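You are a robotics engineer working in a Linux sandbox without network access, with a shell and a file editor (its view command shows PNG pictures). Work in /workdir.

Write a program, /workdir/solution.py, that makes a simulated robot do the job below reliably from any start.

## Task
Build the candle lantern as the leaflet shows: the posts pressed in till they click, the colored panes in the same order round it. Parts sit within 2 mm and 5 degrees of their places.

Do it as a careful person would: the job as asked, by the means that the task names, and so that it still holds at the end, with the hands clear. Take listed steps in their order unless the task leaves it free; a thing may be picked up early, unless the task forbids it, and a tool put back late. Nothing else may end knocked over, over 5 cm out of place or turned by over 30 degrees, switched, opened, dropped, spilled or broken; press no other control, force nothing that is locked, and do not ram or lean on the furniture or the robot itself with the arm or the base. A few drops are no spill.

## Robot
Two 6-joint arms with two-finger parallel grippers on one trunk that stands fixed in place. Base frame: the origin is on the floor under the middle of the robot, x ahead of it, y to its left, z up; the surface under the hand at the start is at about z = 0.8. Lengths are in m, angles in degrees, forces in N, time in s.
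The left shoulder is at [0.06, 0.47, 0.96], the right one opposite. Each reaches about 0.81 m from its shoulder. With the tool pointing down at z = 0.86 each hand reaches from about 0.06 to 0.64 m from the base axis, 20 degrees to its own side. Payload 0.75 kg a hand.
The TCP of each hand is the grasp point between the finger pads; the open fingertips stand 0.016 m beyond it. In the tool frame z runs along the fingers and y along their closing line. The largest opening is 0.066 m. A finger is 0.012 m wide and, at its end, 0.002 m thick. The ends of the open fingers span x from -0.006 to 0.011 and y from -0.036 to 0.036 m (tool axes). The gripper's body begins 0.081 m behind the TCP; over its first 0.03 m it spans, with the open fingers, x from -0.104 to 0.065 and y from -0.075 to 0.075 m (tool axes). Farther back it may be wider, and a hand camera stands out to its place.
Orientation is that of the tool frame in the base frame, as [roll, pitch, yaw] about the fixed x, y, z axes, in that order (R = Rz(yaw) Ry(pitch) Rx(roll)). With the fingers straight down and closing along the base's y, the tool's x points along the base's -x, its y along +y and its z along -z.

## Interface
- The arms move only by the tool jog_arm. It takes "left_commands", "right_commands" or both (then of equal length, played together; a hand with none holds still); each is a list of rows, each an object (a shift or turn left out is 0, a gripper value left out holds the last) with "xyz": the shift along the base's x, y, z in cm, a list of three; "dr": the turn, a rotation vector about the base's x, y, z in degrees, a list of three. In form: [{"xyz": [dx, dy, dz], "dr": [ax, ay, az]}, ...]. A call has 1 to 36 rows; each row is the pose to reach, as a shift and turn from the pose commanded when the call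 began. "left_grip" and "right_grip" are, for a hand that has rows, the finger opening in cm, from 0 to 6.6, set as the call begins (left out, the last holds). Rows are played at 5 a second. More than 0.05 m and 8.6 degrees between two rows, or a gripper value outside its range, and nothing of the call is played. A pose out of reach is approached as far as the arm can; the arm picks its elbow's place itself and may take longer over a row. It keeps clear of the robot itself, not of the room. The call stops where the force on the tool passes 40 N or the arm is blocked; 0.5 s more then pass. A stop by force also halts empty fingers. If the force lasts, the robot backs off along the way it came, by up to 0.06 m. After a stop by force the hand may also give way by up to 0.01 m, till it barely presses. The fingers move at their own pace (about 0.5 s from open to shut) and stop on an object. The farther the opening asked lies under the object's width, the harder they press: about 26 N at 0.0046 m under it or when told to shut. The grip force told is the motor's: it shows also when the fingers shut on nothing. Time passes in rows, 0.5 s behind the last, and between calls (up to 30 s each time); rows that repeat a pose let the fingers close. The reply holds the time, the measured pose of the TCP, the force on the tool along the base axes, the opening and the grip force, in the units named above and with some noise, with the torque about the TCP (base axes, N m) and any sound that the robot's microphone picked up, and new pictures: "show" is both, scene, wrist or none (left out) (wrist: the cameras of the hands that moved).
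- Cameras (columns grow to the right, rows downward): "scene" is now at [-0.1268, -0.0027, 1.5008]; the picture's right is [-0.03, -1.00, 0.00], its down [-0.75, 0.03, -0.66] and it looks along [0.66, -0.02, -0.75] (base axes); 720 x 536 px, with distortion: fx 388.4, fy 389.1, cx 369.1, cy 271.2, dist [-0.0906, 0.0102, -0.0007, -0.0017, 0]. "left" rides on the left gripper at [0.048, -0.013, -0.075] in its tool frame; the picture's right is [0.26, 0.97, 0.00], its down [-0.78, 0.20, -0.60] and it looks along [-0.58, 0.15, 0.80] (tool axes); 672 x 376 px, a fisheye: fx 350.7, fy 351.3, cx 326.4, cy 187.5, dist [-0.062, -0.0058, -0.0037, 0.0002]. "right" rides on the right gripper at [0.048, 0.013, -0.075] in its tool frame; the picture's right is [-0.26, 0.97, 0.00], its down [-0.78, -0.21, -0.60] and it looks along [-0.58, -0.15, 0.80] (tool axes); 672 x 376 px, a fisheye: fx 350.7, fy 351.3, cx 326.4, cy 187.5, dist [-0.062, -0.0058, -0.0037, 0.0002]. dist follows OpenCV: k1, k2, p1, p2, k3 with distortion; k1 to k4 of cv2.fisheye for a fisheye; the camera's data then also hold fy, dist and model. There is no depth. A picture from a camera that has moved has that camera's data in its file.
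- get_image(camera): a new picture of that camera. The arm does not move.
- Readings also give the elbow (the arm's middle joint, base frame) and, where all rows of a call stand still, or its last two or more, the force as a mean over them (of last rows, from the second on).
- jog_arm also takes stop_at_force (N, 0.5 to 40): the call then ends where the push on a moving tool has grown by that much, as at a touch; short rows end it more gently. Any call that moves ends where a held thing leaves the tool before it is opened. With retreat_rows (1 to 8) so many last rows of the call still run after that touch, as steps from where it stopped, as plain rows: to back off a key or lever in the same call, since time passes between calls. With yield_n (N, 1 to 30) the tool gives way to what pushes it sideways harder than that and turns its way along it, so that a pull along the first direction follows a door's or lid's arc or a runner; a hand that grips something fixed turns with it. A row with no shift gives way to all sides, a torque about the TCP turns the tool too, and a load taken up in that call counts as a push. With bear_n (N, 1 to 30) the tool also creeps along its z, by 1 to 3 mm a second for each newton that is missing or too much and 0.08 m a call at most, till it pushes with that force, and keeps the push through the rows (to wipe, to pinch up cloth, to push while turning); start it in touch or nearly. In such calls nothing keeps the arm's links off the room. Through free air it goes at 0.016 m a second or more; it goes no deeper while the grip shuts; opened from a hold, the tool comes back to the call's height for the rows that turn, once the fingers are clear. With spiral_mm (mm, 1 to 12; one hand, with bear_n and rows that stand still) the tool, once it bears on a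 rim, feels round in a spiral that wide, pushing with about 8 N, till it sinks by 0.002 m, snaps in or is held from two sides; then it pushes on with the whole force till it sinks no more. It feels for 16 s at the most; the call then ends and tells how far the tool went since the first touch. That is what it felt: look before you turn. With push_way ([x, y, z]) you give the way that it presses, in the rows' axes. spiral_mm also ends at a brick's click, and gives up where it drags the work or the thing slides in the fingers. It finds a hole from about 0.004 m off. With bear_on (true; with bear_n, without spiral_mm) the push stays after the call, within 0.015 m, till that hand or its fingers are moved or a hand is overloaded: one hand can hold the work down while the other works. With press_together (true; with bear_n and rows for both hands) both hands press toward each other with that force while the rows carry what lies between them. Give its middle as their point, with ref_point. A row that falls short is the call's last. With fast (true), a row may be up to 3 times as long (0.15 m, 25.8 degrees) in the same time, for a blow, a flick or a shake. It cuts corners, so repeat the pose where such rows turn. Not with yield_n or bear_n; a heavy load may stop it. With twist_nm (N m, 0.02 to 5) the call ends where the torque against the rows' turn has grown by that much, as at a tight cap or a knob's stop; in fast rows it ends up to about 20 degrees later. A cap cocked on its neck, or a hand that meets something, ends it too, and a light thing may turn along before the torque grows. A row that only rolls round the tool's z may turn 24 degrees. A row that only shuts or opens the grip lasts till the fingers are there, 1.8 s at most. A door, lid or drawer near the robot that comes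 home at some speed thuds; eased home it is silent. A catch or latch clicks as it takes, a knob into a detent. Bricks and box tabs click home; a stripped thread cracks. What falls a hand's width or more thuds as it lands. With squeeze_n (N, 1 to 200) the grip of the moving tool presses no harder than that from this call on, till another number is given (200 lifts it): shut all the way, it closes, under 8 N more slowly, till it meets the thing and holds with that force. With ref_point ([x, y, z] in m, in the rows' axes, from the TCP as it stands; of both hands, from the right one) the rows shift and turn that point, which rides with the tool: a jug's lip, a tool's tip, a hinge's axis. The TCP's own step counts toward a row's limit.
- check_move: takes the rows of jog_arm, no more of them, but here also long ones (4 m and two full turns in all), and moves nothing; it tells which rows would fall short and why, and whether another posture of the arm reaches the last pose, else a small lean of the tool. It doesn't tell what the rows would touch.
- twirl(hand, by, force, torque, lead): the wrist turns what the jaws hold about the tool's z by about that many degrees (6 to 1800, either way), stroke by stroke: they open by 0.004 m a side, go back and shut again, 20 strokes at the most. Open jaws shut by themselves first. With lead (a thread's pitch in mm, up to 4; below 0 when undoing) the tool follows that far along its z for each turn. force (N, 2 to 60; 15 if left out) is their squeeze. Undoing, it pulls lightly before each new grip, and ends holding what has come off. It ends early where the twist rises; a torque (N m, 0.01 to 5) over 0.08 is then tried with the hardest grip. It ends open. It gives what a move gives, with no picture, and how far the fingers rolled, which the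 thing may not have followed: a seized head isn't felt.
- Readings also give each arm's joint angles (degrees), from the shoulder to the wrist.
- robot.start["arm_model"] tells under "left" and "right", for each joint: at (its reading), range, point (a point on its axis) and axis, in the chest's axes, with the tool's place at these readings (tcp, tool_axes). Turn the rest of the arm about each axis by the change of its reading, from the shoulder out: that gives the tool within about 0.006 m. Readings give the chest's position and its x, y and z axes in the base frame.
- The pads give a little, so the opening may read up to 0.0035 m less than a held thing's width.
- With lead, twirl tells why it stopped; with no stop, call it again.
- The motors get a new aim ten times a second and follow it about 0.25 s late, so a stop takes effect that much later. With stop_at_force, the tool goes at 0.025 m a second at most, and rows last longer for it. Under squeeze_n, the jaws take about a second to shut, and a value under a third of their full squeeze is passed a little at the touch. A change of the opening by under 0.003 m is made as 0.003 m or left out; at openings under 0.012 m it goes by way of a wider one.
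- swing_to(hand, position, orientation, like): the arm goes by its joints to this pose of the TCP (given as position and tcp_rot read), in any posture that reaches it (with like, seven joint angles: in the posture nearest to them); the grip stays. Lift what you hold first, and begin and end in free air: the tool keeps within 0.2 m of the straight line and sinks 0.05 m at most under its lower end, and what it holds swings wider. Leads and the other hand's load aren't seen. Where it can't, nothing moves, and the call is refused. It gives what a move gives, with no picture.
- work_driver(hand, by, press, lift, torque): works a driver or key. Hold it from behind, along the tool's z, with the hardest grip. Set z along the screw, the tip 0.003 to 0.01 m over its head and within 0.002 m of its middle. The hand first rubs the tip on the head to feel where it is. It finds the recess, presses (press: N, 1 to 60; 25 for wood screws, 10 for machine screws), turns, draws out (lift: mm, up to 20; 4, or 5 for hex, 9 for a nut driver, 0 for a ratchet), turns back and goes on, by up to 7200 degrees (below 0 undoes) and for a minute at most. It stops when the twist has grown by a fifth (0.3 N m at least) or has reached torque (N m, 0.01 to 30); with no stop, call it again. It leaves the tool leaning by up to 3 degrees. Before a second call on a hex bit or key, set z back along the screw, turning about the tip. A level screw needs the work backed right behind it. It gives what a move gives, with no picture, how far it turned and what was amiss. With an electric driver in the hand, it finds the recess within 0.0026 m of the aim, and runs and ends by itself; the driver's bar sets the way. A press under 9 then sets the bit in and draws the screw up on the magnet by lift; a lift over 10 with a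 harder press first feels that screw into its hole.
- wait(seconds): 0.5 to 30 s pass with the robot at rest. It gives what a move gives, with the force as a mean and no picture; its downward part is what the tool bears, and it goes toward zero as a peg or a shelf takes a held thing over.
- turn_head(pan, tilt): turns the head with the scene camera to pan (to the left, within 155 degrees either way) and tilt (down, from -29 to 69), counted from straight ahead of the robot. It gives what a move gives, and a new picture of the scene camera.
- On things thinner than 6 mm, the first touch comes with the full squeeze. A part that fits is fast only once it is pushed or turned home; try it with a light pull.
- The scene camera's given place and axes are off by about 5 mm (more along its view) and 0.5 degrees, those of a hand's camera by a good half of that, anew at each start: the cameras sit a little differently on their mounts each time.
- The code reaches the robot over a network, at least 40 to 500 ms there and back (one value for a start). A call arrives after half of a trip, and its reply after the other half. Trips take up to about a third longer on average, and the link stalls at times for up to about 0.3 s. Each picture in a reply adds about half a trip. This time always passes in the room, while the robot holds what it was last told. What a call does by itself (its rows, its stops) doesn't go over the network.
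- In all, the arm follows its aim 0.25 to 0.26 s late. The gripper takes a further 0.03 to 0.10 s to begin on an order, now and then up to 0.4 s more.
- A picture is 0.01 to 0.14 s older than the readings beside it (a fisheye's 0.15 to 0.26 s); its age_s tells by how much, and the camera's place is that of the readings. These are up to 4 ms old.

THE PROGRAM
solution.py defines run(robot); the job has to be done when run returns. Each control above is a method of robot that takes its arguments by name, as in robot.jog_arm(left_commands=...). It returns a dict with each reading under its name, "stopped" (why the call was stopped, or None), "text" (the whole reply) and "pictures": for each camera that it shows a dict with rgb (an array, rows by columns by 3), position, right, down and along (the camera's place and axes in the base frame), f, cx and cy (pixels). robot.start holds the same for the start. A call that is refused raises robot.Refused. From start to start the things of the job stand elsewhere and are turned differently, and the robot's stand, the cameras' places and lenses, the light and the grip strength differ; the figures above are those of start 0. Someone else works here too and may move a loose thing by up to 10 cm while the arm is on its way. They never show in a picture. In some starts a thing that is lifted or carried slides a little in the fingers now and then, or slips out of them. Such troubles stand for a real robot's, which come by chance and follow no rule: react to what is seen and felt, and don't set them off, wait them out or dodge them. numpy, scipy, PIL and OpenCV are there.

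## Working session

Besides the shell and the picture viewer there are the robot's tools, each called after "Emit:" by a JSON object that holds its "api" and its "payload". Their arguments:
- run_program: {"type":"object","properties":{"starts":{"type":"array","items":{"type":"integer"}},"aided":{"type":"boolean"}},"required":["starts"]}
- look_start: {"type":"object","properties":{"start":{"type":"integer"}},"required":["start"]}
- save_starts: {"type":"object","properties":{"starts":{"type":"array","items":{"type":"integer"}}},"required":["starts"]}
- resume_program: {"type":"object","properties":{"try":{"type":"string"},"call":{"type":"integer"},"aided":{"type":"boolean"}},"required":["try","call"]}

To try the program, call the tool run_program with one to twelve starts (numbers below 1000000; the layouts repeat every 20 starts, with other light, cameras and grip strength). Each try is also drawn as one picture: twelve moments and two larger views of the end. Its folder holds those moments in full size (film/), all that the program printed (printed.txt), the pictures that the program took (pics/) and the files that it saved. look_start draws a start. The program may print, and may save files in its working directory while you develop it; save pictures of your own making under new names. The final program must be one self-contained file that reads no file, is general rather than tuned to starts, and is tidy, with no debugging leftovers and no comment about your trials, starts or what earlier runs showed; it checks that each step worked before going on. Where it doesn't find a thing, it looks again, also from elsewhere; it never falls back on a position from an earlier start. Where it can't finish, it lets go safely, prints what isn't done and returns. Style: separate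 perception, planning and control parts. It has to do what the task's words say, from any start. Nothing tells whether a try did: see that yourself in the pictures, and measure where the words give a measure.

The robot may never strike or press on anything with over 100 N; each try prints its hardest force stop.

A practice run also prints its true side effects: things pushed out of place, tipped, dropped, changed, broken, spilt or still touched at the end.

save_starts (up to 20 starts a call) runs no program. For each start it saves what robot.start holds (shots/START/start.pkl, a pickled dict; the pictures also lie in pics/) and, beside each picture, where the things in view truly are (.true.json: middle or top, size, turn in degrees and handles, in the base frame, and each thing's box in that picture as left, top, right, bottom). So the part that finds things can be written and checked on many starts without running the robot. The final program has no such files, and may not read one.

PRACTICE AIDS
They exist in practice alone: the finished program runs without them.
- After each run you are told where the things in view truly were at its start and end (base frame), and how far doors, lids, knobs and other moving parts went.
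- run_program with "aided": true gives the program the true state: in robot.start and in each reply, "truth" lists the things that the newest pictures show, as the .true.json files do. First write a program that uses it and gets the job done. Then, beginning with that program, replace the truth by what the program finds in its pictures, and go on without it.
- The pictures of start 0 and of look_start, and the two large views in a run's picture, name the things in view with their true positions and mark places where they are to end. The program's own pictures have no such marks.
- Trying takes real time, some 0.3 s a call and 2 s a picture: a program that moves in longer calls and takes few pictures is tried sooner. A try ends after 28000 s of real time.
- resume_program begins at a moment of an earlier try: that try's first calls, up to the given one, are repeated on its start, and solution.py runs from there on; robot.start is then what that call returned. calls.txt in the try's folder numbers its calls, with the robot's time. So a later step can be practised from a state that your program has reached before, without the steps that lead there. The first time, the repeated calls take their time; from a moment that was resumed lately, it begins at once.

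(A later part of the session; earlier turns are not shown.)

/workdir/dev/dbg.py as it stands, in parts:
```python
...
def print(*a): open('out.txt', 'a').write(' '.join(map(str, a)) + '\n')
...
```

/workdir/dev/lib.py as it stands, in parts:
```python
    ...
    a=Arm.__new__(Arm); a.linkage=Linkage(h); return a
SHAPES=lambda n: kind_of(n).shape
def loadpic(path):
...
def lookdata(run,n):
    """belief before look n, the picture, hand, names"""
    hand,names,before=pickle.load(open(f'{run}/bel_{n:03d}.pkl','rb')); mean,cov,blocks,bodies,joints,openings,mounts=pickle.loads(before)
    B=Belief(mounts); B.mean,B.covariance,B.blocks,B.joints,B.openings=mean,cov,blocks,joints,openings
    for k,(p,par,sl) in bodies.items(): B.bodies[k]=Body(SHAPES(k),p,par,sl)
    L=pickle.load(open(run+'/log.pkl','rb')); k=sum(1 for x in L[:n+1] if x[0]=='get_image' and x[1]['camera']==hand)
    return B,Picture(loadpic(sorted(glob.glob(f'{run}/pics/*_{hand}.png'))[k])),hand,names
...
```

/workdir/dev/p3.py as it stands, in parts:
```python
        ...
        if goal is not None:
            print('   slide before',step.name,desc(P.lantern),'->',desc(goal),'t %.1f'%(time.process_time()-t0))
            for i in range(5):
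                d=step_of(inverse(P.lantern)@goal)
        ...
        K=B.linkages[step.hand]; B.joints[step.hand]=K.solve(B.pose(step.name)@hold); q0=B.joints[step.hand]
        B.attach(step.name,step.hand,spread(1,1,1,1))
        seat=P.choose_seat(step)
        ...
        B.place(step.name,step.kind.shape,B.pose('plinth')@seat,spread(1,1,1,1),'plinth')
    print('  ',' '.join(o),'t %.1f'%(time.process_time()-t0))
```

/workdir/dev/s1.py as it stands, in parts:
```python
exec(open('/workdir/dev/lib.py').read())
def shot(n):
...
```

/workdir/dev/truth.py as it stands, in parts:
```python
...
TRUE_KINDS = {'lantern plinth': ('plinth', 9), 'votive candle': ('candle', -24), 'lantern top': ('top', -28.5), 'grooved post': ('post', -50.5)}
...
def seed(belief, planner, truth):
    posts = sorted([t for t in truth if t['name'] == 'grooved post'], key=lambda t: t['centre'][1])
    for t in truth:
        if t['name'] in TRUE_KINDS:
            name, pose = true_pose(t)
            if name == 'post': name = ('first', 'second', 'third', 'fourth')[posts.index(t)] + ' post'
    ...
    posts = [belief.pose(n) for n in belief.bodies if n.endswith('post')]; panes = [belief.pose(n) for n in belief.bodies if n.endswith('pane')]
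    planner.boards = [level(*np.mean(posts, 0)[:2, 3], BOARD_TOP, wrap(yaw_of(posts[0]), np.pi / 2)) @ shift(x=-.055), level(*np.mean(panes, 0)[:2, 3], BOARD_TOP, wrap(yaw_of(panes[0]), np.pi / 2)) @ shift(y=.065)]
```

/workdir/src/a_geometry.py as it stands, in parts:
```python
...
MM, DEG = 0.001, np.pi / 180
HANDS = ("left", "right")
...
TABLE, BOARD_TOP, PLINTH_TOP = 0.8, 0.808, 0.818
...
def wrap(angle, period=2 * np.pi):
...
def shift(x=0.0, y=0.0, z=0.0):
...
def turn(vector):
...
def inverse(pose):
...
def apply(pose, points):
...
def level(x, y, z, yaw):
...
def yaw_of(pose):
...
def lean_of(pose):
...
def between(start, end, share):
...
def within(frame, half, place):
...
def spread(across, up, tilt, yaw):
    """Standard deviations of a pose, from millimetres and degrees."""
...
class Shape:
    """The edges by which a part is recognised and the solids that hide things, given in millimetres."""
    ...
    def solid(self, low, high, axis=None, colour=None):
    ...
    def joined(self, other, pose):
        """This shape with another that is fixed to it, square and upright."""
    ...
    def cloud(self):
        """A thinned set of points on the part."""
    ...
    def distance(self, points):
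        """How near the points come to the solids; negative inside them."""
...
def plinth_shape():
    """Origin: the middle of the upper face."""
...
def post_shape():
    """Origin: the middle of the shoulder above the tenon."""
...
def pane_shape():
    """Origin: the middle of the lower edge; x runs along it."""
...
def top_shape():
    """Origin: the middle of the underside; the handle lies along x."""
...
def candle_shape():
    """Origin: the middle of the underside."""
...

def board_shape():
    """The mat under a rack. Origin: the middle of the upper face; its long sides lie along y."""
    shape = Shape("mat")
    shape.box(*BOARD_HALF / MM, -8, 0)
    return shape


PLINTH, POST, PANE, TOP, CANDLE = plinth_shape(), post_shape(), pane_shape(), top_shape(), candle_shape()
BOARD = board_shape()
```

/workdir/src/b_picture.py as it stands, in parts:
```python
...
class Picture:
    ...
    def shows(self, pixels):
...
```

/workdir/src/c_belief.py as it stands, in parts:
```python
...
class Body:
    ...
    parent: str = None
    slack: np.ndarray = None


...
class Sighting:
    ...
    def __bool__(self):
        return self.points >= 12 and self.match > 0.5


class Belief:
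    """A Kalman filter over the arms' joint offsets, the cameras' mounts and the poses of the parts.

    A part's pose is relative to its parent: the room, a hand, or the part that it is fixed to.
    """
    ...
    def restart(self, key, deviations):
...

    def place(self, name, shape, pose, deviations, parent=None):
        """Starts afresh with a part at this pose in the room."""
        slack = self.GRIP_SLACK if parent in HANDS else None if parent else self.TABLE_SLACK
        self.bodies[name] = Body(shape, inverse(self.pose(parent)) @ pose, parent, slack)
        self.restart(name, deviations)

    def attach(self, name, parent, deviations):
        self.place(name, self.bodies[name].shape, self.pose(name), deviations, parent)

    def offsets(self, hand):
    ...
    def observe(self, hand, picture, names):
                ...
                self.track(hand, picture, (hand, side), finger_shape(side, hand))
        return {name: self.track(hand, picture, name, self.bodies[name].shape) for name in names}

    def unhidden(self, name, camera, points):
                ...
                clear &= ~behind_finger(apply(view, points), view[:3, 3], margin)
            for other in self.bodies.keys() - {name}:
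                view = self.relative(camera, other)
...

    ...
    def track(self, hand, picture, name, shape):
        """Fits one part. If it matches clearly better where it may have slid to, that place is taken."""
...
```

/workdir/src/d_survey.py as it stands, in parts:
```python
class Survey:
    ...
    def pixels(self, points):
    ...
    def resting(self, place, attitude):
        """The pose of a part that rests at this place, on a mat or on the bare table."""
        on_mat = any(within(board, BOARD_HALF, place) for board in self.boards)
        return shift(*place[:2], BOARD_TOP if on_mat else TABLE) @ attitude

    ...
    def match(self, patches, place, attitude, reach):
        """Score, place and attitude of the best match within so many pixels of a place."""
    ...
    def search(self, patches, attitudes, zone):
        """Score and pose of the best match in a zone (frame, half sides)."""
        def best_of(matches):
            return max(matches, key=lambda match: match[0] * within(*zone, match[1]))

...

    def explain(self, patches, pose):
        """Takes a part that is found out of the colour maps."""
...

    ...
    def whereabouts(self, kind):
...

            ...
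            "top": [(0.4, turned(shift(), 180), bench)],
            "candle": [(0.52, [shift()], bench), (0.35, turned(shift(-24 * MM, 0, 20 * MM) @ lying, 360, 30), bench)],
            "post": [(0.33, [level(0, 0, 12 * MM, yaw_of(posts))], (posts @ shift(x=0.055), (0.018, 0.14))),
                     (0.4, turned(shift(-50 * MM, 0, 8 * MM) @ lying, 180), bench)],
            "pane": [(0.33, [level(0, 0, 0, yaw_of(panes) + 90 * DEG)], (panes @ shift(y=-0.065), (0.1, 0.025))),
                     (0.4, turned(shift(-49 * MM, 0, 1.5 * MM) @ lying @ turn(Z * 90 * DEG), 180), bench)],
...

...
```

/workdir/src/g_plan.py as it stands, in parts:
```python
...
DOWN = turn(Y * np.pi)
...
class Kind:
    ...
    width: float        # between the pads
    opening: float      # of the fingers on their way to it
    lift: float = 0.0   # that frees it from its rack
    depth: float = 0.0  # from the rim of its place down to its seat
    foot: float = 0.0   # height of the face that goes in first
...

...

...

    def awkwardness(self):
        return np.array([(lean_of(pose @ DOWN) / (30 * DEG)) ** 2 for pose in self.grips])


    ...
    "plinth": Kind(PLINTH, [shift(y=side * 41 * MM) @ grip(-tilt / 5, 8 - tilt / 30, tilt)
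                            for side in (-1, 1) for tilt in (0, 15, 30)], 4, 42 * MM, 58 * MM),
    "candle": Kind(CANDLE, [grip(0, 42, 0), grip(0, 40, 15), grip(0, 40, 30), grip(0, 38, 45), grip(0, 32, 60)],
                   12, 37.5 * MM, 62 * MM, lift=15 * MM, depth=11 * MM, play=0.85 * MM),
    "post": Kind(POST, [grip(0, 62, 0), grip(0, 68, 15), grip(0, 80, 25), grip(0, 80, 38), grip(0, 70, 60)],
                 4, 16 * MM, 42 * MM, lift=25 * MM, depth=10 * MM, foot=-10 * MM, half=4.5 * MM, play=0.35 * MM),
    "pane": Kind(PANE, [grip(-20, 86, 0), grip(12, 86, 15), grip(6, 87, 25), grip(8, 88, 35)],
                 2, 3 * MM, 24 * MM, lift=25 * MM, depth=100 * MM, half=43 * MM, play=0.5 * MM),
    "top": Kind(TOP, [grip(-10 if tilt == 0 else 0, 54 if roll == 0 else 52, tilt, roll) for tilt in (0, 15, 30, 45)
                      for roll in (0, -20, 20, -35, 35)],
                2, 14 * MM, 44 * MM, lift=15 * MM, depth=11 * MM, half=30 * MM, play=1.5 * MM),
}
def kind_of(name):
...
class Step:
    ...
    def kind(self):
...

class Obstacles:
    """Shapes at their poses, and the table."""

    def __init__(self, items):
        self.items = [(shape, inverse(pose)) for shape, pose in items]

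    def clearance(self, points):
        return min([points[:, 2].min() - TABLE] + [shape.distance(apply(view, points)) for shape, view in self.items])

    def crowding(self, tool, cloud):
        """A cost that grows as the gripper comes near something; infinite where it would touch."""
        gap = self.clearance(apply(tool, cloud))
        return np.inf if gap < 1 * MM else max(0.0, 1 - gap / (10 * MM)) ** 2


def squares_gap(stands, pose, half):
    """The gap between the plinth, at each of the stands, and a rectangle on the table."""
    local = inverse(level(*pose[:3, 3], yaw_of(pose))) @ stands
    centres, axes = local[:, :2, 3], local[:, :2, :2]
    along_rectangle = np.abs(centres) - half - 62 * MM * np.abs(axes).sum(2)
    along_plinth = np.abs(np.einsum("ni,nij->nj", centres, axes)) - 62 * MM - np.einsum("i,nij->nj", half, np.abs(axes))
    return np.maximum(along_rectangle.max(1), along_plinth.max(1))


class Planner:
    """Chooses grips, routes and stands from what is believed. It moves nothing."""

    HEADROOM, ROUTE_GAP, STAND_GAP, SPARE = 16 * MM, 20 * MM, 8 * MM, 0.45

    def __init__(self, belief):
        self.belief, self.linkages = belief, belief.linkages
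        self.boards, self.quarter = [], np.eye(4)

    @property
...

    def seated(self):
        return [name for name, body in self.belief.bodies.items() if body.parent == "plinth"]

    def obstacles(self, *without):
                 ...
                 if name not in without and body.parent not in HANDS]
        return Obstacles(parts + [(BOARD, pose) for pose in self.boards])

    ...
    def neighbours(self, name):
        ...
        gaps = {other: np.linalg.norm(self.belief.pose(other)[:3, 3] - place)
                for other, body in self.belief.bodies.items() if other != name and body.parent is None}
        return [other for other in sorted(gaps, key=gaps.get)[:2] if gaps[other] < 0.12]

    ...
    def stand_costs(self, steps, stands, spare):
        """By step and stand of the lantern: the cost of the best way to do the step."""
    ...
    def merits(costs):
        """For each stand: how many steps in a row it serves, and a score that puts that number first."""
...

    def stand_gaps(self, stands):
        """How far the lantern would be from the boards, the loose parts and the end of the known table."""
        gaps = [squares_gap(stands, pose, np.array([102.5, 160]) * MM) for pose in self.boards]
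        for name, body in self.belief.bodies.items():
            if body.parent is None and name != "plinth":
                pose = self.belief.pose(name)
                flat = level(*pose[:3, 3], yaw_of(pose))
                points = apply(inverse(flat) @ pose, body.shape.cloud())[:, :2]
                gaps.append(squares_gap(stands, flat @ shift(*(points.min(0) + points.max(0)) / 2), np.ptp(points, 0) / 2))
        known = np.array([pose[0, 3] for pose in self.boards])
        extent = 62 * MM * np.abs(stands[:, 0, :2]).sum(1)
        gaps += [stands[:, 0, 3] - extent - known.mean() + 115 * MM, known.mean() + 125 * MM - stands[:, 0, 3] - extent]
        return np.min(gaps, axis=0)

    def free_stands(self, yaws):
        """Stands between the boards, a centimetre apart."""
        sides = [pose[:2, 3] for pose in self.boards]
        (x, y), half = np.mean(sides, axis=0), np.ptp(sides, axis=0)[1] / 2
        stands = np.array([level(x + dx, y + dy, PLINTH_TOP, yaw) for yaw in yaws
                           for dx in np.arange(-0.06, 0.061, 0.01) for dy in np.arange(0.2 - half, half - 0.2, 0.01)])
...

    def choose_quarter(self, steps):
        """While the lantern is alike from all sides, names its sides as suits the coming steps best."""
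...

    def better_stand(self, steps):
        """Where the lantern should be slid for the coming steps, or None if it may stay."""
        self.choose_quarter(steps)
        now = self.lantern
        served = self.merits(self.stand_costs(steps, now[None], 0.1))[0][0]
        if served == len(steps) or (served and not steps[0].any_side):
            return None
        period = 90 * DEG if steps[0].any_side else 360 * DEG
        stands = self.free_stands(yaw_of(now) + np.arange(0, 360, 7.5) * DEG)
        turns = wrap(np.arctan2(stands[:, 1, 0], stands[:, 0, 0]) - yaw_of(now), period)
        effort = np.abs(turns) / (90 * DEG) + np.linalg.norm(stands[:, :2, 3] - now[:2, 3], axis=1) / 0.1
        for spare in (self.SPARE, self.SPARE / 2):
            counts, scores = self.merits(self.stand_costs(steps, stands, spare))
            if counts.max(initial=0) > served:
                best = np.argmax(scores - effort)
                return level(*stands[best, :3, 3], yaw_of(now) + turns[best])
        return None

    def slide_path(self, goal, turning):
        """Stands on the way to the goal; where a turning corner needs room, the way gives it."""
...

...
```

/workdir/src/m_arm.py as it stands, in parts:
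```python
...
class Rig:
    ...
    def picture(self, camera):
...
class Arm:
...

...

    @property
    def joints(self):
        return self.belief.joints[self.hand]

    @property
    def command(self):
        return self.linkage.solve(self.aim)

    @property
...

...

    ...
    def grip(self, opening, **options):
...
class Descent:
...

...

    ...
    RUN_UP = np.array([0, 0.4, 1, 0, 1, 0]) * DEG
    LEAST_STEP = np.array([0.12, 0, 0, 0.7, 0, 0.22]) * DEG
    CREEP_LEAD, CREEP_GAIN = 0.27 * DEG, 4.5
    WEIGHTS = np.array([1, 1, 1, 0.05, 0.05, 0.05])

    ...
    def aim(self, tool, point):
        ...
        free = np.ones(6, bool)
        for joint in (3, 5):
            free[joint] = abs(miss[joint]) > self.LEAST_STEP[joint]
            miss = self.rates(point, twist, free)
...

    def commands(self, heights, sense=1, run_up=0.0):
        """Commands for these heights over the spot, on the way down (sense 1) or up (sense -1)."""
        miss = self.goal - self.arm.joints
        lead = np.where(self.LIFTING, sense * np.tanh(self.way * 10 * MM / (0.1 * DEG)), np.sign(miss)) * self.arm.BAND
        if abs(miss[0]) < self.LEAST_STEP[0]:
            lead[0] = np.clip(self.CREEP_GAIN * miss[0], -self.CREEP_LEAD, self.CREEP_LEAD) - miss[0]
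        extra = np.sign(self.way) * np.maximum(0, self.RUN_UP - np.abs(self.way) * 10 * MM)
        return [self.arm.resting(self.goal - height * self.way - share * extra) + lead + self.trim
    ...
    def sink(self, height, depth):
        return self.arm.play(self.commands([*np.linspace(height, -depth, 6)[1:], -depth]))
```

```bash
cd /workdir && python3 - <<'E'
s=open('src/d_survey.py').read()
a=s.index('        def best_of(matches)'); b=s.index('    def explain')
s=s[:a]+'''        frame, half = zone[0], np.array(zone[1])
        tile = min(self.TILE, 2 * half.min())
        reach, matches = int(tile / (3.2 * MM)), []

        def ranked(candidates):
            return sorted((match for match in candidates if within(frame, half + 0.02, match[1])), key=lambda match: -match[0])

        rows = [(np.arange(count) - (count - 1) / 2) * tile for count in np.ceil(2 * half / tile)]
        for place in apply(frame, list(itertools.product(*rows, [0]))):
            if self.picture.shows(self.pixels(place) - self.MARGIN) and self.match(patches, place, attitudes[0], reach)[0] > 0.15:
                matches += ranked(self.match(patches, place, attitude, reach) for attitude in attitudes)[:1]
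        for step in np.array([8, 4, 2, 1] * (len(attitudes) > 1)) * DEG:
            matches = [best for _, place, attitude in ranked(matches)[:4] for best in
                       ranked(self.match(patches, place, turn(Z * step * sense) @ attitude, 3) for sense in (0, -1, 1))[:1]]
        score, place, attitude = ranked(matches)[0] if matches else (0, frame[:3, 3], attitudes[0])
        return score, self.resting(place, attitude)

'''+s[b:]
s=s.replace('(0.018, 0.14)','(0.005, 0.12)').replace('(0.1, 0.025)','(0.09, 0.015)')
s=s.replace('"candle": [(0.52, [shift()], bench)','"candle": [(0.52, [shift()] * 2, bench)')
open('src/d_survey.py','w').write(s)
E
export OMP_NUM_THREADS=1; (python3 dev/s5.py $(seq 0 29) > tmp/a.txt & python3 dev/s5.py $(seq 30 59) > tmp/b.txt; wait);python3 tmp/sum.py
```

```text
7 [21. -5.] [('ye', '0.75', '22', '-20', ' 0', ''), ('pi', '0.58', '27', '-19', ' 0', '')] []
10 [6. 1.] [('ca', '0.76', '22', '10', '', '')] []
12 [-9.  6.] [('ca', '0.57', '-34', '-2', '', ' LY')] []
17 [8.5 6. ] [('gr', '0.49', '134', '858', ' 26', ' LY'), ('po', '0.65', '220', '-673', ' -17', ' LY')] ['pane NONE']
19 [-2.  2.] [('po', '0.57', '210', '-675', ' -19', ' LY')] []
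23 [2. 1.] [('ca', '0.82', '14', '16', '', '')] []
27 [1. 7.] [('po', '0.65', '15', '14', ' 0', ''), ('po', '0.59', '14', '17', ' 0', '')] []
28 [12.  9.] [('po', '0.46', '28', '13', ' 0', '')] []
29 [1. 1.] [('po', '0.61', '219', '-673', ' -27', ' LY')] []
32 [4. 7.] [('po', '0.51', '8', '20', ' 1', ''), ('ca', '0.55', '-20', '9', '', ' LY')] []
36 [14.  1.] [('po', '0.51', '135', '-7', ' 24', ' LY')] []
39 [8. 7.] [('po', '0.54', '21', '8', ' 0', '')] ['pane NONE']
47 [21.  5.] [('po', '0.59', '35', '16', ' 0', '')] []
52 [3. 3.] [('ca', '0.51', '-16', '-0', '', ' LY')] []
53 [21.  5.] [('pi', '0.35', '26', '-22', ' 1', '')] []
56 [14.5  2.5] [] ['pane NONE']
b [0. 0. 0.] [2.1 0.2 0.1] [2.4 3.4 0.7]
pl [0.69 0.75 0.82] [-0.4 -0.2  0.2] [1.6 1.1 1. ]
to [0.4  0.59 0.65] [-0.8 -1.2  0. ] [1.8 2.1 1.2]
ye [0.68 0.71 0.77] [-1.5 -1.6  0.3] [2.9 3.5 0.6]
bl [0.43 0.53 0.7 ] [-0.1 -2.1  0.3] [2.5 3.3 0.6]
gr [0.44 0.49 0.63] [-3.  -0.6  0.3] [2.6 3.2 0.6]
pi [0.35 0.38 0.6 ] [ 0.5 -2.1  0.3] [3.4 3.  0.6]
po [0.33 0.43 0.54] [ 0.3  1.7 -0.1] [5.4 4.1 0.7]
ca [0.54 0.6  0.78] [1.6 2.7 0. ] [3.4 3.  0. ]
[4.76666667 2.99166667] [7.45009321 4.72272138] [21. 14.]
```

```bash
cd /workdir && cat > tmp/c.py <<'E'
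__name__='x'
exec(open('/workdir/dev/s1.py').read()); exec(open('/workdir/dev/truth.py').read())
for n in (0,10,12):
    pic,tr=shot(n)
    class P: pass
    B=Belief({h:np.eye(4) for h in HANDS}); seed(B,P,tr); F=between(*P.boards,.5); print(n,'mats',apply(inverse(F),[b[:3,3] for b in P.boards]).round(3).tolist())
    for t in tr:
        p=apply(inverse(F),t.get('centre',t.get('top',[0,0,0])))
        if (n==0 and t['name'] not in TRUE_KINDS and p[0]<.3 and abs(p[1])<.6) or 'candle' in t['name'] or (n and 'leaf' in t['name']): print('  ',t['name'],(p*1000).round().tolist(),t.get('size'),t['yaw'],t['tilt'])
E
python3 tmp/c.py
```

```text
0 mats [[-0.001, 0.286, 0.0], [0.001, -0.286, 0.0]]
   votive candle [7.0, 314.0, 24.0] [0.04, 0.04, 0.048] 149.0 0
   post board [-1.0, 285.0, 2.0] [0.32, 0.205, 0.02] -92.0 0
   self-inking stamp [171.0, 148.0, 27.0] [0.06, 0.034, 0.07] -90.0 0
   pane board [0.0, -285.0, 2.0] [0.32, 0.205, 0.02] -91.0 0
   open ink pad [179.0, 38.0, -1.0] [0.11, 0.07, 0.014] -90.0 0
   rubber stamp [169.0, 228.0, 26.0] [0.06, 0.034, 0.068] -90.0 0
10 mats [[-0.007, 0.306, 0.0], [0.007, -0.306, 0.0]]
   votive candle [106.0, 408.0, 23.0] [0.04, 0.04, 0.048] -149.0 4
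12 mats [[-0.011, 0.287, 0.0], [0.011, -0.287, 0.0]]
   votive candle [131.0, 368.0, 11.0] [0.04, 0.04, 0.048] 98.0 93
```

```bash
cd /workdir && python3 - <<'E'
s=open('src/a_geometry.py').read()
s=s.replace('BOARD_HALF','MAT_HALF').replace('BOARD_TOP','MAT_TOP').replace('def board_shape','def mat_shape')
s=s.replace('''PLINTH, POST, PANE, TOP, CANDLE = plinth_shape(), post_shape(), pane_shape(), top_shape(), candle_shape()
BOARD = board_shape()''','''def clutter_shape():
    """The room behind the mats that other tools and the leaflet take up. Origin: midway between the mats."""
    shape = Shape()
    shape.solid((145, -60, -50), (450, 800, 70))
    for front, top in ((115, 70), (145, 160), (180, 260)):
        shape.solid((front, -500, -50), (450, -60, top))
    return shape


PLINTH, POST, PANE, TOP, CANDLE = plinth_shape(), post_shape(), pane_shape(), top_shape(), candle_shape()
MAT, CLUTTER = mat_shape(), clutter_shape()
MATS = ("post mat", "pane mat")''')
open('src/a_geometry.py','w').write(s)

s=open('src/d_survey.py').read()
s=s.replace('BOARD_HALF','MAT_HALF').replace('BOARD_TOP','MAT_TOP').replace('BOARD,','MAT,').replace('boards','mats').replace('board','mat')
open('src/d_survey.py','w').write(s)

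s=open('src/c_belief.py').read()
s=s.replace('''    slack: np.ndarray = None
''','''    slack: np.ndarray = None  # how far it may have slid unnoticed
    fast: bool = False        # it is one piece with its parent
''')
s=s.replace('''    def place(self, name, shape, pose, deviations, parent=None):
        """Starts afresh with a part at this pose in the room."""
        slack = self.GRIP_SLACK if parent in HANDS else None if parent else self.TABLE_SLACK
        self.bodies[name] = Body(shape, inverse(self.pose(parent)) @ pose, parent, slack)
        self.restart(name, deviations)

    def attach(self, name, parent, deviations):
        self.place(name, self.bodies[name].shape, self.pose(name), deviations, parent)
''','''    def doubt_together(self, names, deviations):
        """Adds an error that the poses of these parts share."""
        for first, second in itertools.product(names, names):
            self.covariance[self.blocks[first], self.blocks[second]] += np.diag(deviations ** 2)

    def place(self, name, shape, pose, deviations, parent=None):
        """Starts afresh with a part at this pose in the room."""
        slack = self.GRIP_SLACK if parent in HANDS else None if parent else self.TABLE_SLACK
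        self.bodies[name] = Body(shape, inverse(self.pose(parent)) @ pose, parent, slack, fast=not deviations.any())
        self.restart(name, deviations)

    def children(self, parent):
        return [name for name, body in self.bodies.items() if body.parent == parent]

    def pieces(self, name):
        """A part and those that are fast to it."""
        return [name] + [child for child in self.children(name) if self.bodies[child].fast]

    def compound(self, name):
        shape = self.bodies[name].shape
        for piece in self.pieces(name)[1:]:
            shape = shape.joined(self.bodies[piece].shape, self.bodies[piece].pose)
        return shape
''')
s=s.replace('self.track(hand, picture, name, self.bodies[name].shape) for name in names}','self.track(hand, picture, name, self.compound(name)) for name in names}')
s=s.replace('for other in self.bodies.keys() - {name}:','for other in self.bodies.keys() - {*self.pieces(name), *MATS}:')
s=s.replace('''        return self.points >= 12 and self.match > 0.5
''','''        return self.points >= 12 and self.match > 0.5

    @property
    def missing(self):
        """It would have shown if it were there."""
        return self.points >= 25 and not self
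''')
open('src/c_belief.py','w').write(s)

s=open('src/m_arm.py').read()
s=s.replace('''    LEAST_STEP = np.array([0.12, 0, 0, 0.7, 0, 0.22]) * DEG
    CREEP_LEAD, CREEP_GAIN = 0.27 * DEG, 4.5
''','''    LEAST_STEP = {3: 0.7 * DEG, 5: 0.25 * DEG}
    BREAKAWAY, PAN_LAG, PAN_GAIN = 0.48 * DEG, 0.25 * DEG, 7
''')
s=s.replace('''        for joint in (3, 5):
            free[joint] = abs(miss[joint]) > self.LEAST_STEP[joint]''','''        for joint, least in self.LEAST_STEP.items():
            free[joint] = abs(miss[joint]) > least''')
s=s.replace('''        miss = self.goal - self.arm.joints
        lead = np.where(self.LIFTING, sense * np.tanh(self.way * 10 * MM / (0.1 * DEG)), np.sign(miss)) * self.arm.BAND
        if abs(miss[0]) < self.LEAST_STEP[0]:
            lead[0] = np.clip(self.CREEP_GAIN * miss[0], -self.CREEP_LEAD, self.CREEP_LEAD) - miss[0]
''','''        pan, roll = (self.goal - self.arm.joints)[[0, 5]]
        lead = sense * np.tanh(self.way * 10 * MM / (0.1 * DEG)) * self.arm.BAND
        lead[0] = np.clip((self.PAN_GAIN - 1) * pan, -self.PAN_LAG, self.PAN_LAG)
        lead[5] = np.sign(roll) * max(0, self.BREAKAWAY - abs(roll))
        if steady:
            lead[0] = np.clip(lead[0] + pan, -self.PAN_LAG, self.PAN_LAG) - pan
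''')
s=s.replace('def commands(self, heights, sense=1, run_up=0.0):','def commands(self, heights, sense=1, run_up=0.0, steady=False):')
s=s.replace('self.commands([*np.linspace(height, -depth, 6)[1:], -depth]))','self.commands([*np.linspace(height, -depth, 6)[1:], -depth], steady=True))')
open('src/m_arm.py','w').write(s)

s=open('src/g_plan.py').read()
s=s.replace('''    opening: float      # of the fingers on their way to it
''','''    opening: float      # of the fingers on their way to it
    easy_tilt: float    # of the tool, up to which the part and its place stay well in view
''')
s=s.replace('(lean_of(pose @ DOWN) / (30 * DEG)) ** 2','(lean_of(pose @ DOWN) / self.easy_tilt) ** 2')
s=s.replace('4, 42 * MM, 58 * MM),','4, 42 * MM, 58 * MM, 30 * DEG),')
s=s.replace('12, 37.5 * MM, 62 * MM, lift','12, 37.5 * MM, 62 * MM, 30 * DEG, lift')
s=s.replace('[grip(0, 62, 0), grip(0, 68, 15), grip(0, 80, 25), grip(0, 80, 38), grip(0, 70, 60)]','[grip(0, 62, 0), grip(0, 45, 12), grip(0, 38, 24), grip(-8, 30, 60)]').replace('4, 16 * MM, 42 * MM, lift','4, 16 * MM, 42 * MM, 15 * DEG, lift')
s=s.replace('2, 3 * MM, 24 * MM, lift','2, 3 * MM, 24 * MM, 30 * DEG, lift').replace('2, 14 * MM, 44 * MM, lift','2, 14 * MM, 44 * MM, 30 * DEG, lift')
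a=s.index('class Obstacles:'); b=s.index('def squares_gap')
s=s[:a]+'''class Obstacles:
    """Shapes at their poses, the table and, if the bench's frame is given, the clutter on it."""

    def __init__(self, items, bench=None):
        self.items = [(shape, inverse(pose)) for shape, pose in items]
        self.bench = bench

    def solid_gap(self, points):
        return min([points[:, 2].min() - TABLE] + [shape.distance(apply(view, points)) for shape, view in self.items])

    def clutter_gap(self, points):
        return np.inf if self.bench is None else CLUTTER.distance(apply(inverse(self.bench), points))

    def clearance(self, points):
        return min(self.solid_gap(points), self.clutter_gap(points))

    def crowding(self, tool, cloud):
        """A cost that grows as the gripper comes near something; infinite where it would surely touch."""
        points = apply(tool, cloud)
        gap = self.solid_gap(points)
        if gap < 1 * MM:
            return np.inf
        return max(0.0, 1 - gap / (10 * MM)) ** 2 + max(0.0, 1 - self.clutter_gap(points) / (10 * MM))


'''+s[b:]
s=s.replace("        self.boards, self.quarter = [], np.eye(4)\n","        self.quarter = np.eye(4)\n")
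s=s.replace('''    def seated(self):
        return [name for name, body in self.belief.bodies.items() if body.parent == "plinth"]
''','''    @property
    def bench(self):
        """The frame midway between the mats, if they have been found."""
        return between(*map(self.belief.pose, MATS), 0.5) if MATS[0] in self.belief.bodies else None

    def seated(self):
        return self.belief.children("plinth")
''')
s=s.replace("return Obstacles(parts + [(BOARD, pose) for pose in self.boards])","return Obstacles(parts, self.bench)")
s=s.replace('''                for other, body in self.belief.bodies.items() if other != name and body.parent is None}''','''                for other in self.belief.children(None) if other not in (name, *MATS)}''')
a=s.index('    def stand_gaps'); b=s.index('    def choose_quarter')
s=s[:a]+'''    def stand_gaps(self, stands):
        """How far the lantern would be from the loose things and from the ends of the known table."""
        local = inverse(self.bench) @ stands
        depth, extent = local[:, 0, 3], 62 * MM * np.abs(local[:, 0, :2]).sum(1)
        gaps = [depth - extent + 115 * MM, 125 * MM - depth - extent]
        for name in set(self.belief.children(None)) - {"plinth"}:
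            pose = self.belief.pose(name)
            flat = level(*pose[:3, 3], yaw_of(pose))
            points = apply(inverse(flat) @ pose, self.belief.bodies[name].shape.cloud())[:, :2]
            gaps.append(squares_gap(stands, flat @ shift(*(points.min(0) + points.max(0)) / 2), np.ptp(points, 0) / 2))
        return np.min(gaps, axis=0)

    def free_stands(self, yaws):
        """Stands between the mats, a centimetre apart."""
        places = apply(self.bench, np.mgrid[-0.06:0.061:0.01, -0.1:0.101:0.01, 0:1].reshape(3, -1).T)
        stands = np.array([level(x, y, PLINTH_TOP, yaw) for yaw in yaws for x, y, _ in places])
        return stands[self.stand_gaps(stands) > self.STAND_GAP]

'''+s[b:]
a=s.index('    def better_stand'); b=s.index('    def slide_path')
s=s[:a]+'''    def better_stand(self, steps):
        """Where the lantern should be slid for the coming steps, or None if it may stay."""
        self.choose_quarter(steps)
        now = self.lantern
        (served,), (score,) = self.merits(self.stand_costs(steps, now[None], 0.1))
        if served and not steps[0].any_side:
            return None
        stands = self.free_stands(yaw_of(now) + np.arange(0, 360, 7.5) * DEG)
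        turns = wrap(np.arctan2(stands[:, 1, 0], stands[:, 0, 0]) - yaw_of(now), (90 if steps[0].any_side else 360) * DEG)
        effort = self.SLIDE_COST + np.abs(turns) / (90 * DEG) + np.linalg.norm(stands[:, :2, 3] - now[:2, 3], axis=1) / 0.1
        for spare in (self.SPARE, self.SPARE / 2):
            gains = self.merits(self.stand_costs(steps, stands, spare))[1] - effort - score
            if gains.max(initial=0) > 0:
                return level(*stands[gains.argmax(), :3, 3], yaw_of(now) + turns[gains.argmax()])
        return None

'''+s[b:]
s=s.replace('HEADROOM, ROUTE_GAP, STAND_GAP, SPARE = 16 * MM, 20 * MM, 8 * MM, 0.45','HEADROOM, ROUTE_GAP, STAND_GAP = 16 * MM, 20 * MM, 8 * MM\n    SPARE, SLIDE_COST = 0.45, 2.0')
open('src/g_plan.py','w').write(s)

s=open('dev/truth.py').read()
s=s.replace("planner.boards = [","mats = [").replace('BOARD_TOP','MAT_TOP')+"    for n, T in zip(MATS, mats): belief.place(n, MAT, T, spread(3, .5, .2, 1))\n    planner.boards = mats\n"
open('dev/truth.py','w').write(s)
s=open('dev/p3.py').read()
s=s.replace("B.attach(step.name,step.hand,spread(1,1,1,1))","B.place(step.name,step.kind.shape,B.pose(step.name),spread(1,1,1,1),step.hand)")
s=s.replace("print('  ',' '.join(o),'t %.1f'%(time.process_time()-t0))","print('  ',' '.join(o),'t %.1f'%(time.process_time()-t0),flush=True)").replace("'t %.1f'%(time.process_time()-t0))\n            for i","'')\n            for i")
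open('dev/p3.py','w').write(s)
s=open('dev/lib.py').read()
s=s.replace("SHAPES=lambda n: kind_of(n).shape","SHAPES=lambda n: MAT if n in MATS else kind_of(n).shape").replace("for k,(p,par,sl) in bodies.items(): B.bodies[k]=Body(SHAPES(k),p,par,sl)","for k,b in bodies.items(): B.bodies[k]=Body(SHAPES(k),*b)")
open('dev/lib.py','w').write(s)
E
export OMP_NUM_THREADS=1; (python3 dev/p3.py $(seq 0 9) > tmp/a.txt 2>&1 & python3 dev/p3.py $(seq 10 19) > tmp/b.txt 2>&1; wait); cat tmp/a.txt tmp/b.txt | cut -c1-220 | sed 's/  */ /g'
```

```text
0 plinth (0.378 0.016 165)
 slide before candle (0.378 0.016 -105) -> (0.346 0.067 -105) 
 stroke left plinth tilt 0 7 (0.346 0.067 -105) gap 10.2
 slide before pink pane (0.346 0.067 75) -> (0.334 -0.023 90) 
 stroke right first post tilt 0 9 (0.334 -0.023 90) gap 10.2
 candle:15/e128,73 first:0/e88,78 second:0/e98,98 third:0/e104,50 fourth:0/e108,73 pink:0/e99,75 blue:0/e120,78 green:15/e109,65 yellow:25/e122,62 top:0/e109,56 t 3.5
1 plinth (0.459 0.122 3)
 slide before pink pane (0.459 0.122 3) -> (0.390 0.101 3) 
 stroke left third post tilt 0 7 (0.390 0.101 3) gap 11.9
 slide before blue pane (0.390 0.101 3) -> (0.390 0.101 93) 
 stroke left second post tilt 0 16 (0.390 0.101 93) gap 7.1
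 slide before green pane (0.390 0.101 93) -> (0.390 0.101 -87) 
 stroke left fourth post tilt 0 31 (0.390 0.101 -87) gap 7.1
 slide before yellow pane (0.390 0.101 -87) -> (0.401 0.091 -170) 
 stroke left fourth post tilt 0 15 (0.401 0.091 -170) gap 7.1
 candle:15/e93,79 first:0/e93,88 second:0/e99,63 third:0/e101,63 fourth:12/e101,46 pink:35/e82,57 blue:35/e75,57 green:35/e60,57 yellow:35/e119,57 top:36/e95,48 t 4.4
2 plinth (0.344 0.000 -109)
 slide before pink pane (0.344 0.000 71) -> (0.332 -0.071 86) 
 stroke right second post tilt 0 7 (0.332 -0.071 86) gap 6.5
 candle:0/e47,58 first:12/e71,32 second:0/e91,55 third:0/e100,51 fourth:0/e106,81 pink:0/e106,88 blue:0/e126,90 green:0/e117,75 yellow:0/e135,66 top:0/e107,72 t 3.0
3 plinth (0.369 0.091 -1)
 slide before pink pane (0.369 0.091 89) -> (0.338 0.039 89) 
 stroke right fourth post tilt 0 7 (0.338 0.039 89) gap 11.8
 slide before yellow pane (0.338 0.039 89) -> (0.338 0.039 179) 
 stroke right third post tilt 12 16 (0.338 0.039 179) gap 7.1
 candle:15/e122,95 first:0/e93,79 second:0/e102,52 third:0/e108,98 fourth:0/e111,75 pink:0/e95,62 blue:15/e113,64 green:25/e98,59 yellow:15/e121,64 top:20/e105,56 t 3.0
4 plinth (0.345 0.080 -114)
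 slide before pink pane (0.345 0.080 -24) -> (0.335 0.053 -2) 
 stroke right second post tilt 0 5 (0.335 0.053 -2) gap 3.0
 slide before blue pane (0.335 0.053 -2) -> (0.335 0.053 -92) 
 stroke right first post tilt 0 17 (0.335 0.053 -92) gap 7.3
 candle:15/e126,90 first:0/e102,55 second:0/e108,84 third:0/e112,73 fourth:0/e112,99 pink:25/e81,74 blue:35/e99,66 green:25/e93,74 yellow:15/e117,61 top:25/e112,59 t 3.8
5 plinth (0.325 0.028 176)
 slide before pink pane (0.325 0.028 86) -> (0.331 -0.005 101) 
 stroke right second post tilt 0 4 (0.331 -0.005 101) gap 10.0
 candle:15/e136,64 first:12/e94,56 second:0/e107,62 third:0/e113,72 fourth:0/e116,91 pink:0/e102,76 blue:0/e122,75 green:25/e107,67 yellow:25/e124,62 top:0/e88,49 t 3.8
6 plinth (0.465 -0.051 -168)
 slide before candle (0.465 -0.051 102) -> (0.444 -0.007 87) 
 stroke left plinth tilt 30 6 (0.444 -0.007 87) gap 11.4
 slide before fourth post (0.444 -0.007 87) -> (0.444 -0.007 -93) 
 stroke left second post tilt 12 22 (0.464 -0.023 -147) gap 7.8
 stroke left second post tilt 12 11 (0.444 -0.007 -93) gap 7.1
 slide before pink pane (0.444 -0.007 87) -> (0.441 -0.097 87) 
 stroke right second post tilt 0 9 (0.441 -0.097 87) gap 11.4
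 candle:15/e76,51 first:12/e53,71 second:12/e71,36 third:12/e63,31 fourth:0/e76,56 pink:0/e75,78 blue:0/e103,77 green:25/e87,68 yellow:25/e111,65 top:0/e78,52 t 4.6
7 plinth (0.455 -0.069 14)
 slide before candle (0.455 -0.069 104) -> (0.436 -0.008 89) 
 stroke left plinth tilt 30 7 (0.436 -0.008 89) gap 10.4
 slide before fourth post (0.436 -0.008 89) -> (0.436 -0.008 -91) 
 stroke right first post tilt 12 28 (0.448 -0.024 -109) gap 7.7
 stroke right second post tilt 0 4 (0.436 -0.008 -91) gap 7.7
 slide before pink pane (0.436 -0.008 89) -> (0.437 -0.138 89) 
 stroke right second post tilt 0 12 (0.437 -0.138 89) gap 10.4
 candle:15/e89,53 first:12/e51,73 second:12/e69,41 third:12/e62,34 fourth:0/e75,58 pink:0/e78,86 blue:0/e106,87 green:15/e93,67 yellow:0/e117,64 top:0/e93,65 t 5.5
8 plinth (0.382 0.096 109)
 slide before pink pane (0.382 0.096 109) -> (0.325 0.057 86) 
 stroke right third post tilt 0 7 (0.325 0.057 86) gap 11.9
 slide before yellow pane (0.325 0.057 86) -> (0.325 0.057 176) 
 stroke right first post tilt 12 16 (0.325 0.057 176) gap 7.1
 candle:0/e138,79 first:0/e106,96 second:0/e111,85 third:0/e112,67 fourth:0/e110,52 pink:0/e91,57 blue:25/e124,74 green:35/e118,69 yellow:25/e109,74 top:20/e70,56 t 5.5
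9 plinth (0.412 -0.011 107)
 slide before candle (0.412 -0.011 -73) -> (0.375 0.014 -88) 
 stroke left plinth tilt 0 5 (0.375 0.014 -88) gap 11.6
 slide before pink pane (0.375 0.014 92) -> (0.376 -0.076 92) 
 stroke right second post tilt 0 9 (0.376 -0.076 92) gap 9.1
 candle:15/e108,54 first:12/e55,31 second:0/e79,42 third:0/e90,57 fourth:0/e97,78 pink:0/e94,79 blue:0/e118,85 green:15/e107,69 yellow:15/e128,66 top:0/e89,64 t 3.6
10 plinth (0.491 0.028 167)
 slide before candle (0.491 0.028 167) -> (0.493 0.074 174) 
 stroke left plinth tilt 0 5 (0.493 0.074 174) gap 0.4
 slide before fourth post (0.493 0.074 84) -> (0.493 0.074 2) 
 stroke left third post tilt 12 15 (0.493 0.074 2) gap 7.4
 slide before pink pane (0.493 0.074 92) -> (0.491 -0.016 92) 
 stroke left third post tilt 0 9 (0.491 -0.016 92) gap 9.8
 slide before green pane (0.491 -0.016 92) -> (0.491 -0.016 -88) 
 stroke left first post tilt 24 21 (0.511 0.000 -148) gap 7.3
 stroke right first post tilt 12 12 (0.491 -0.016 -88) gap 7.5
 candle:0/e36,37 first:12/e55,78 second:12/e68,48 third:12/e57,54 fourth:12/e67,52 pink:25/e58,59 blue:25/e81,59 green:25/e64,59 yellow:25/e94,59 top:25/e86,46 t 6.0
11 plinth (0.355 -0.042 -101)
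 slide before candle (0.355 -0.042 79) -> (0.341 -0.022 86) 
 stroke left plinth tilt 0 4 (0.341 -0.022 86) gap 10.9
 candle:0/e115,50 first:24/e46,47 second:12/e78,57 third:0/e95,52 fourth:0/e103,74 pink:0/e102,74 blue:0/e124,76 green:15/e112,65 yellow:25/e129,58 top:0/e121,54 t 2.6
12 plinth (0.346 0.075 -56)
 slide before pink pane (0.346 0.075 34) -> (0.338 0.025 -3) 
 stroke right second post tilt 0 8 (0.338 0.025 -4) gap -5.1
 slide before blue pane (0.338 0.025 -4) -> (0.338 0.025 -94) 
 stroke right first post tilt 0 16 (0.338 0.025 -94) gap 7.4
 candle:0/e89,82 first:0/e96,60 second:0/e104,60 third:0/e108,92 fourth:0/e110,93 pink:0/e92,60 blue:25/e104,65 green:15/e101,68 yellow:0/e121,67 top:15/e114,55 t 3.3
13 plinth (0.435 -0.005 -20)
 slide before candle (0.435 -0.005 160) -> (0.427 0.081 -177) 
 stroke left plinth tilt 0 9 (0.427 0.081 -178) gap -3.9
 slide before pink pane (0.427 0.081 3) -> (0.434 -0.038 3) 
 stroke right third post tilt 12 12 (0.434 -0.038 3) gap 11.9
 candle:15/e95,68 first:0/e62,87 second:0/e75,63 third:0/e83,59 fourth:12/e91,43 pink:15/e74,69 blue:35/e92,58 green:0/e86,63 yellow:35/e104,61 top:15/e85,47 t 2.8
14 plinth (0.443 -0.063 122)
 slide before candle (0.443 -0.063 122) -> (0.441 -0.032 92) 
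 stroke left plinth tilt 30 7 (0.441 -0.032 92) gap -7.9
 slide before fourth post (0.441 -0.032 92) -> (0.441 -0.032 -88) 
 stroke right first post tilt 0 31 (0.441 -0.032 -88) gap 7.0
 slide before pink pane (0.441 -0.032 92) -> (0.441 -0.091 92) 
 stroke right second post tilt 0 7 (0.441 -0.091 92) gap 10.9
 candle:15/e109,40 first:12/e45,65 second:24/e79,51 third:60/e115,46 fourth:0/e74,49 pink:0/e75,76 blue:0/e103,76 green:25/e89,64 yellow:25/e113,67 top:0/e104,49 t 3.1
15 plinth (0.424 0.091 -33)
 slide before pink pane (0.424 0.091 -33) -> (0.388 0.047 -56) 
 stroke right fourth post tilt 12 6 (0.388 0.047 -56) gap 8.4
 slide before blue pane (0.388 0.047 -56) -> (0.368 0.058 -93) 
 stroke right fourth post tilt 0 8 (0.368 0.058 -93) gap 8.0
 candle:0/e123,69 first:0/e93,85 second:0/e100,47 third:0/e104,78 fourth:12/e106,58 pink:35/e98,60 blue:35/e95,57 green:25/e88,67 yellow:25/e108,61 top:25/e87,50 t 3.4
16 plinth (0.419 0.062 -102)
 slide before pink pane (0.419 0.062 -12) -> (0.379 0.005 3) 
 stroke right second post tilt 0 7 (0.379 0.005 3) gap 10.9
 slide before blue pane (0.379 0.005 3) -> (0.379 0.005 -87) 
 stroke right first post tilt 0 16 (0.379 0.005 -87) gap 7.4
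 candle:15/e120,63 first:12/e83,38 second:0/e96,60 third:0/e102,52 fourth:0/e105,82 pink:0/e79,61 blue:35/e94,66 green:15/e91,68 yellow:0/e115,64 top:15/e107,50 t 5.4
17 plinth (0.498 0.087 -24)
 slide before candle (0.498 0.087 -114) -> (0.461 0.113 -107) 
 stroke left plinth tilt 0 5 (0.461 0.113 -107) gap 10.4
 slide before pink pane (0.461 0.113 -17) -> (0.442 0.042 -2) 
 stroke left first post tilt 0 8 (0.442 0.042 -2) gap 10.1
 slide before blue pane (0.442 0.042 -2) -> (0.442 0.042 88) 
 stroke left second post tilt 0 16 (0.442 0.042 88) gap 7.3
 slide before green pane (0.442 0.042 88) -> (0.442 0.042 -92) 
 stroke left fourth post tilt 0 31 (0.442 0.042 -92) gap 7.3
 candle:0/e114,63 first:0/e67,84 second:0/e76,48 third:0/e81,69 fourth:12/e84,47 pink:35/e72,66 blue:35/e74,66 green:35/e58,66 yellow:35/e87,59 top:36/e100,60 t 4.2
18 plinth (0.352 0.118 -155)
 slide before pink pane (0.352 0.118 115) -> (0.330 0.048 93) 
 stroke right first post tilt 12 8 (0.330 0.048 93) gap 10.3
 slide before yellow pane (0.330 0.048 93) -> (0.330 0.048 -178) 
 stroke right second post tilt 12 16 (0.330 0.048 -178) gap 7.2
 candle:0/e126,91 first:0/e98,77 second:0/e106,104 third:0/e110,69 fourth:0/e111,97 pink:15/e88,64 blue:15/e109,63 green:35/e89,66 yellow:15/e117,63 top:30/e105,49 t 5.8
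19 plinth (0.527 0.084 -27)
 slide before candle (0.527 0.084 -27) -> (0.482 0.118 3) 
 stroke left plinth tilt 0 6 (0.482 0.118 3) gap 10.9
 candle:0/e89,57 first:0/e53,52 second:24/e54,52 third:0/e68,80 fourth:0/e69,53 pink pane:NOHOLD(4) blue pane:NOHOLD(8) green pane:NOHOLD(8) yellow pane:NOHOLD(8) top:55/e93,38 t 5.4
```

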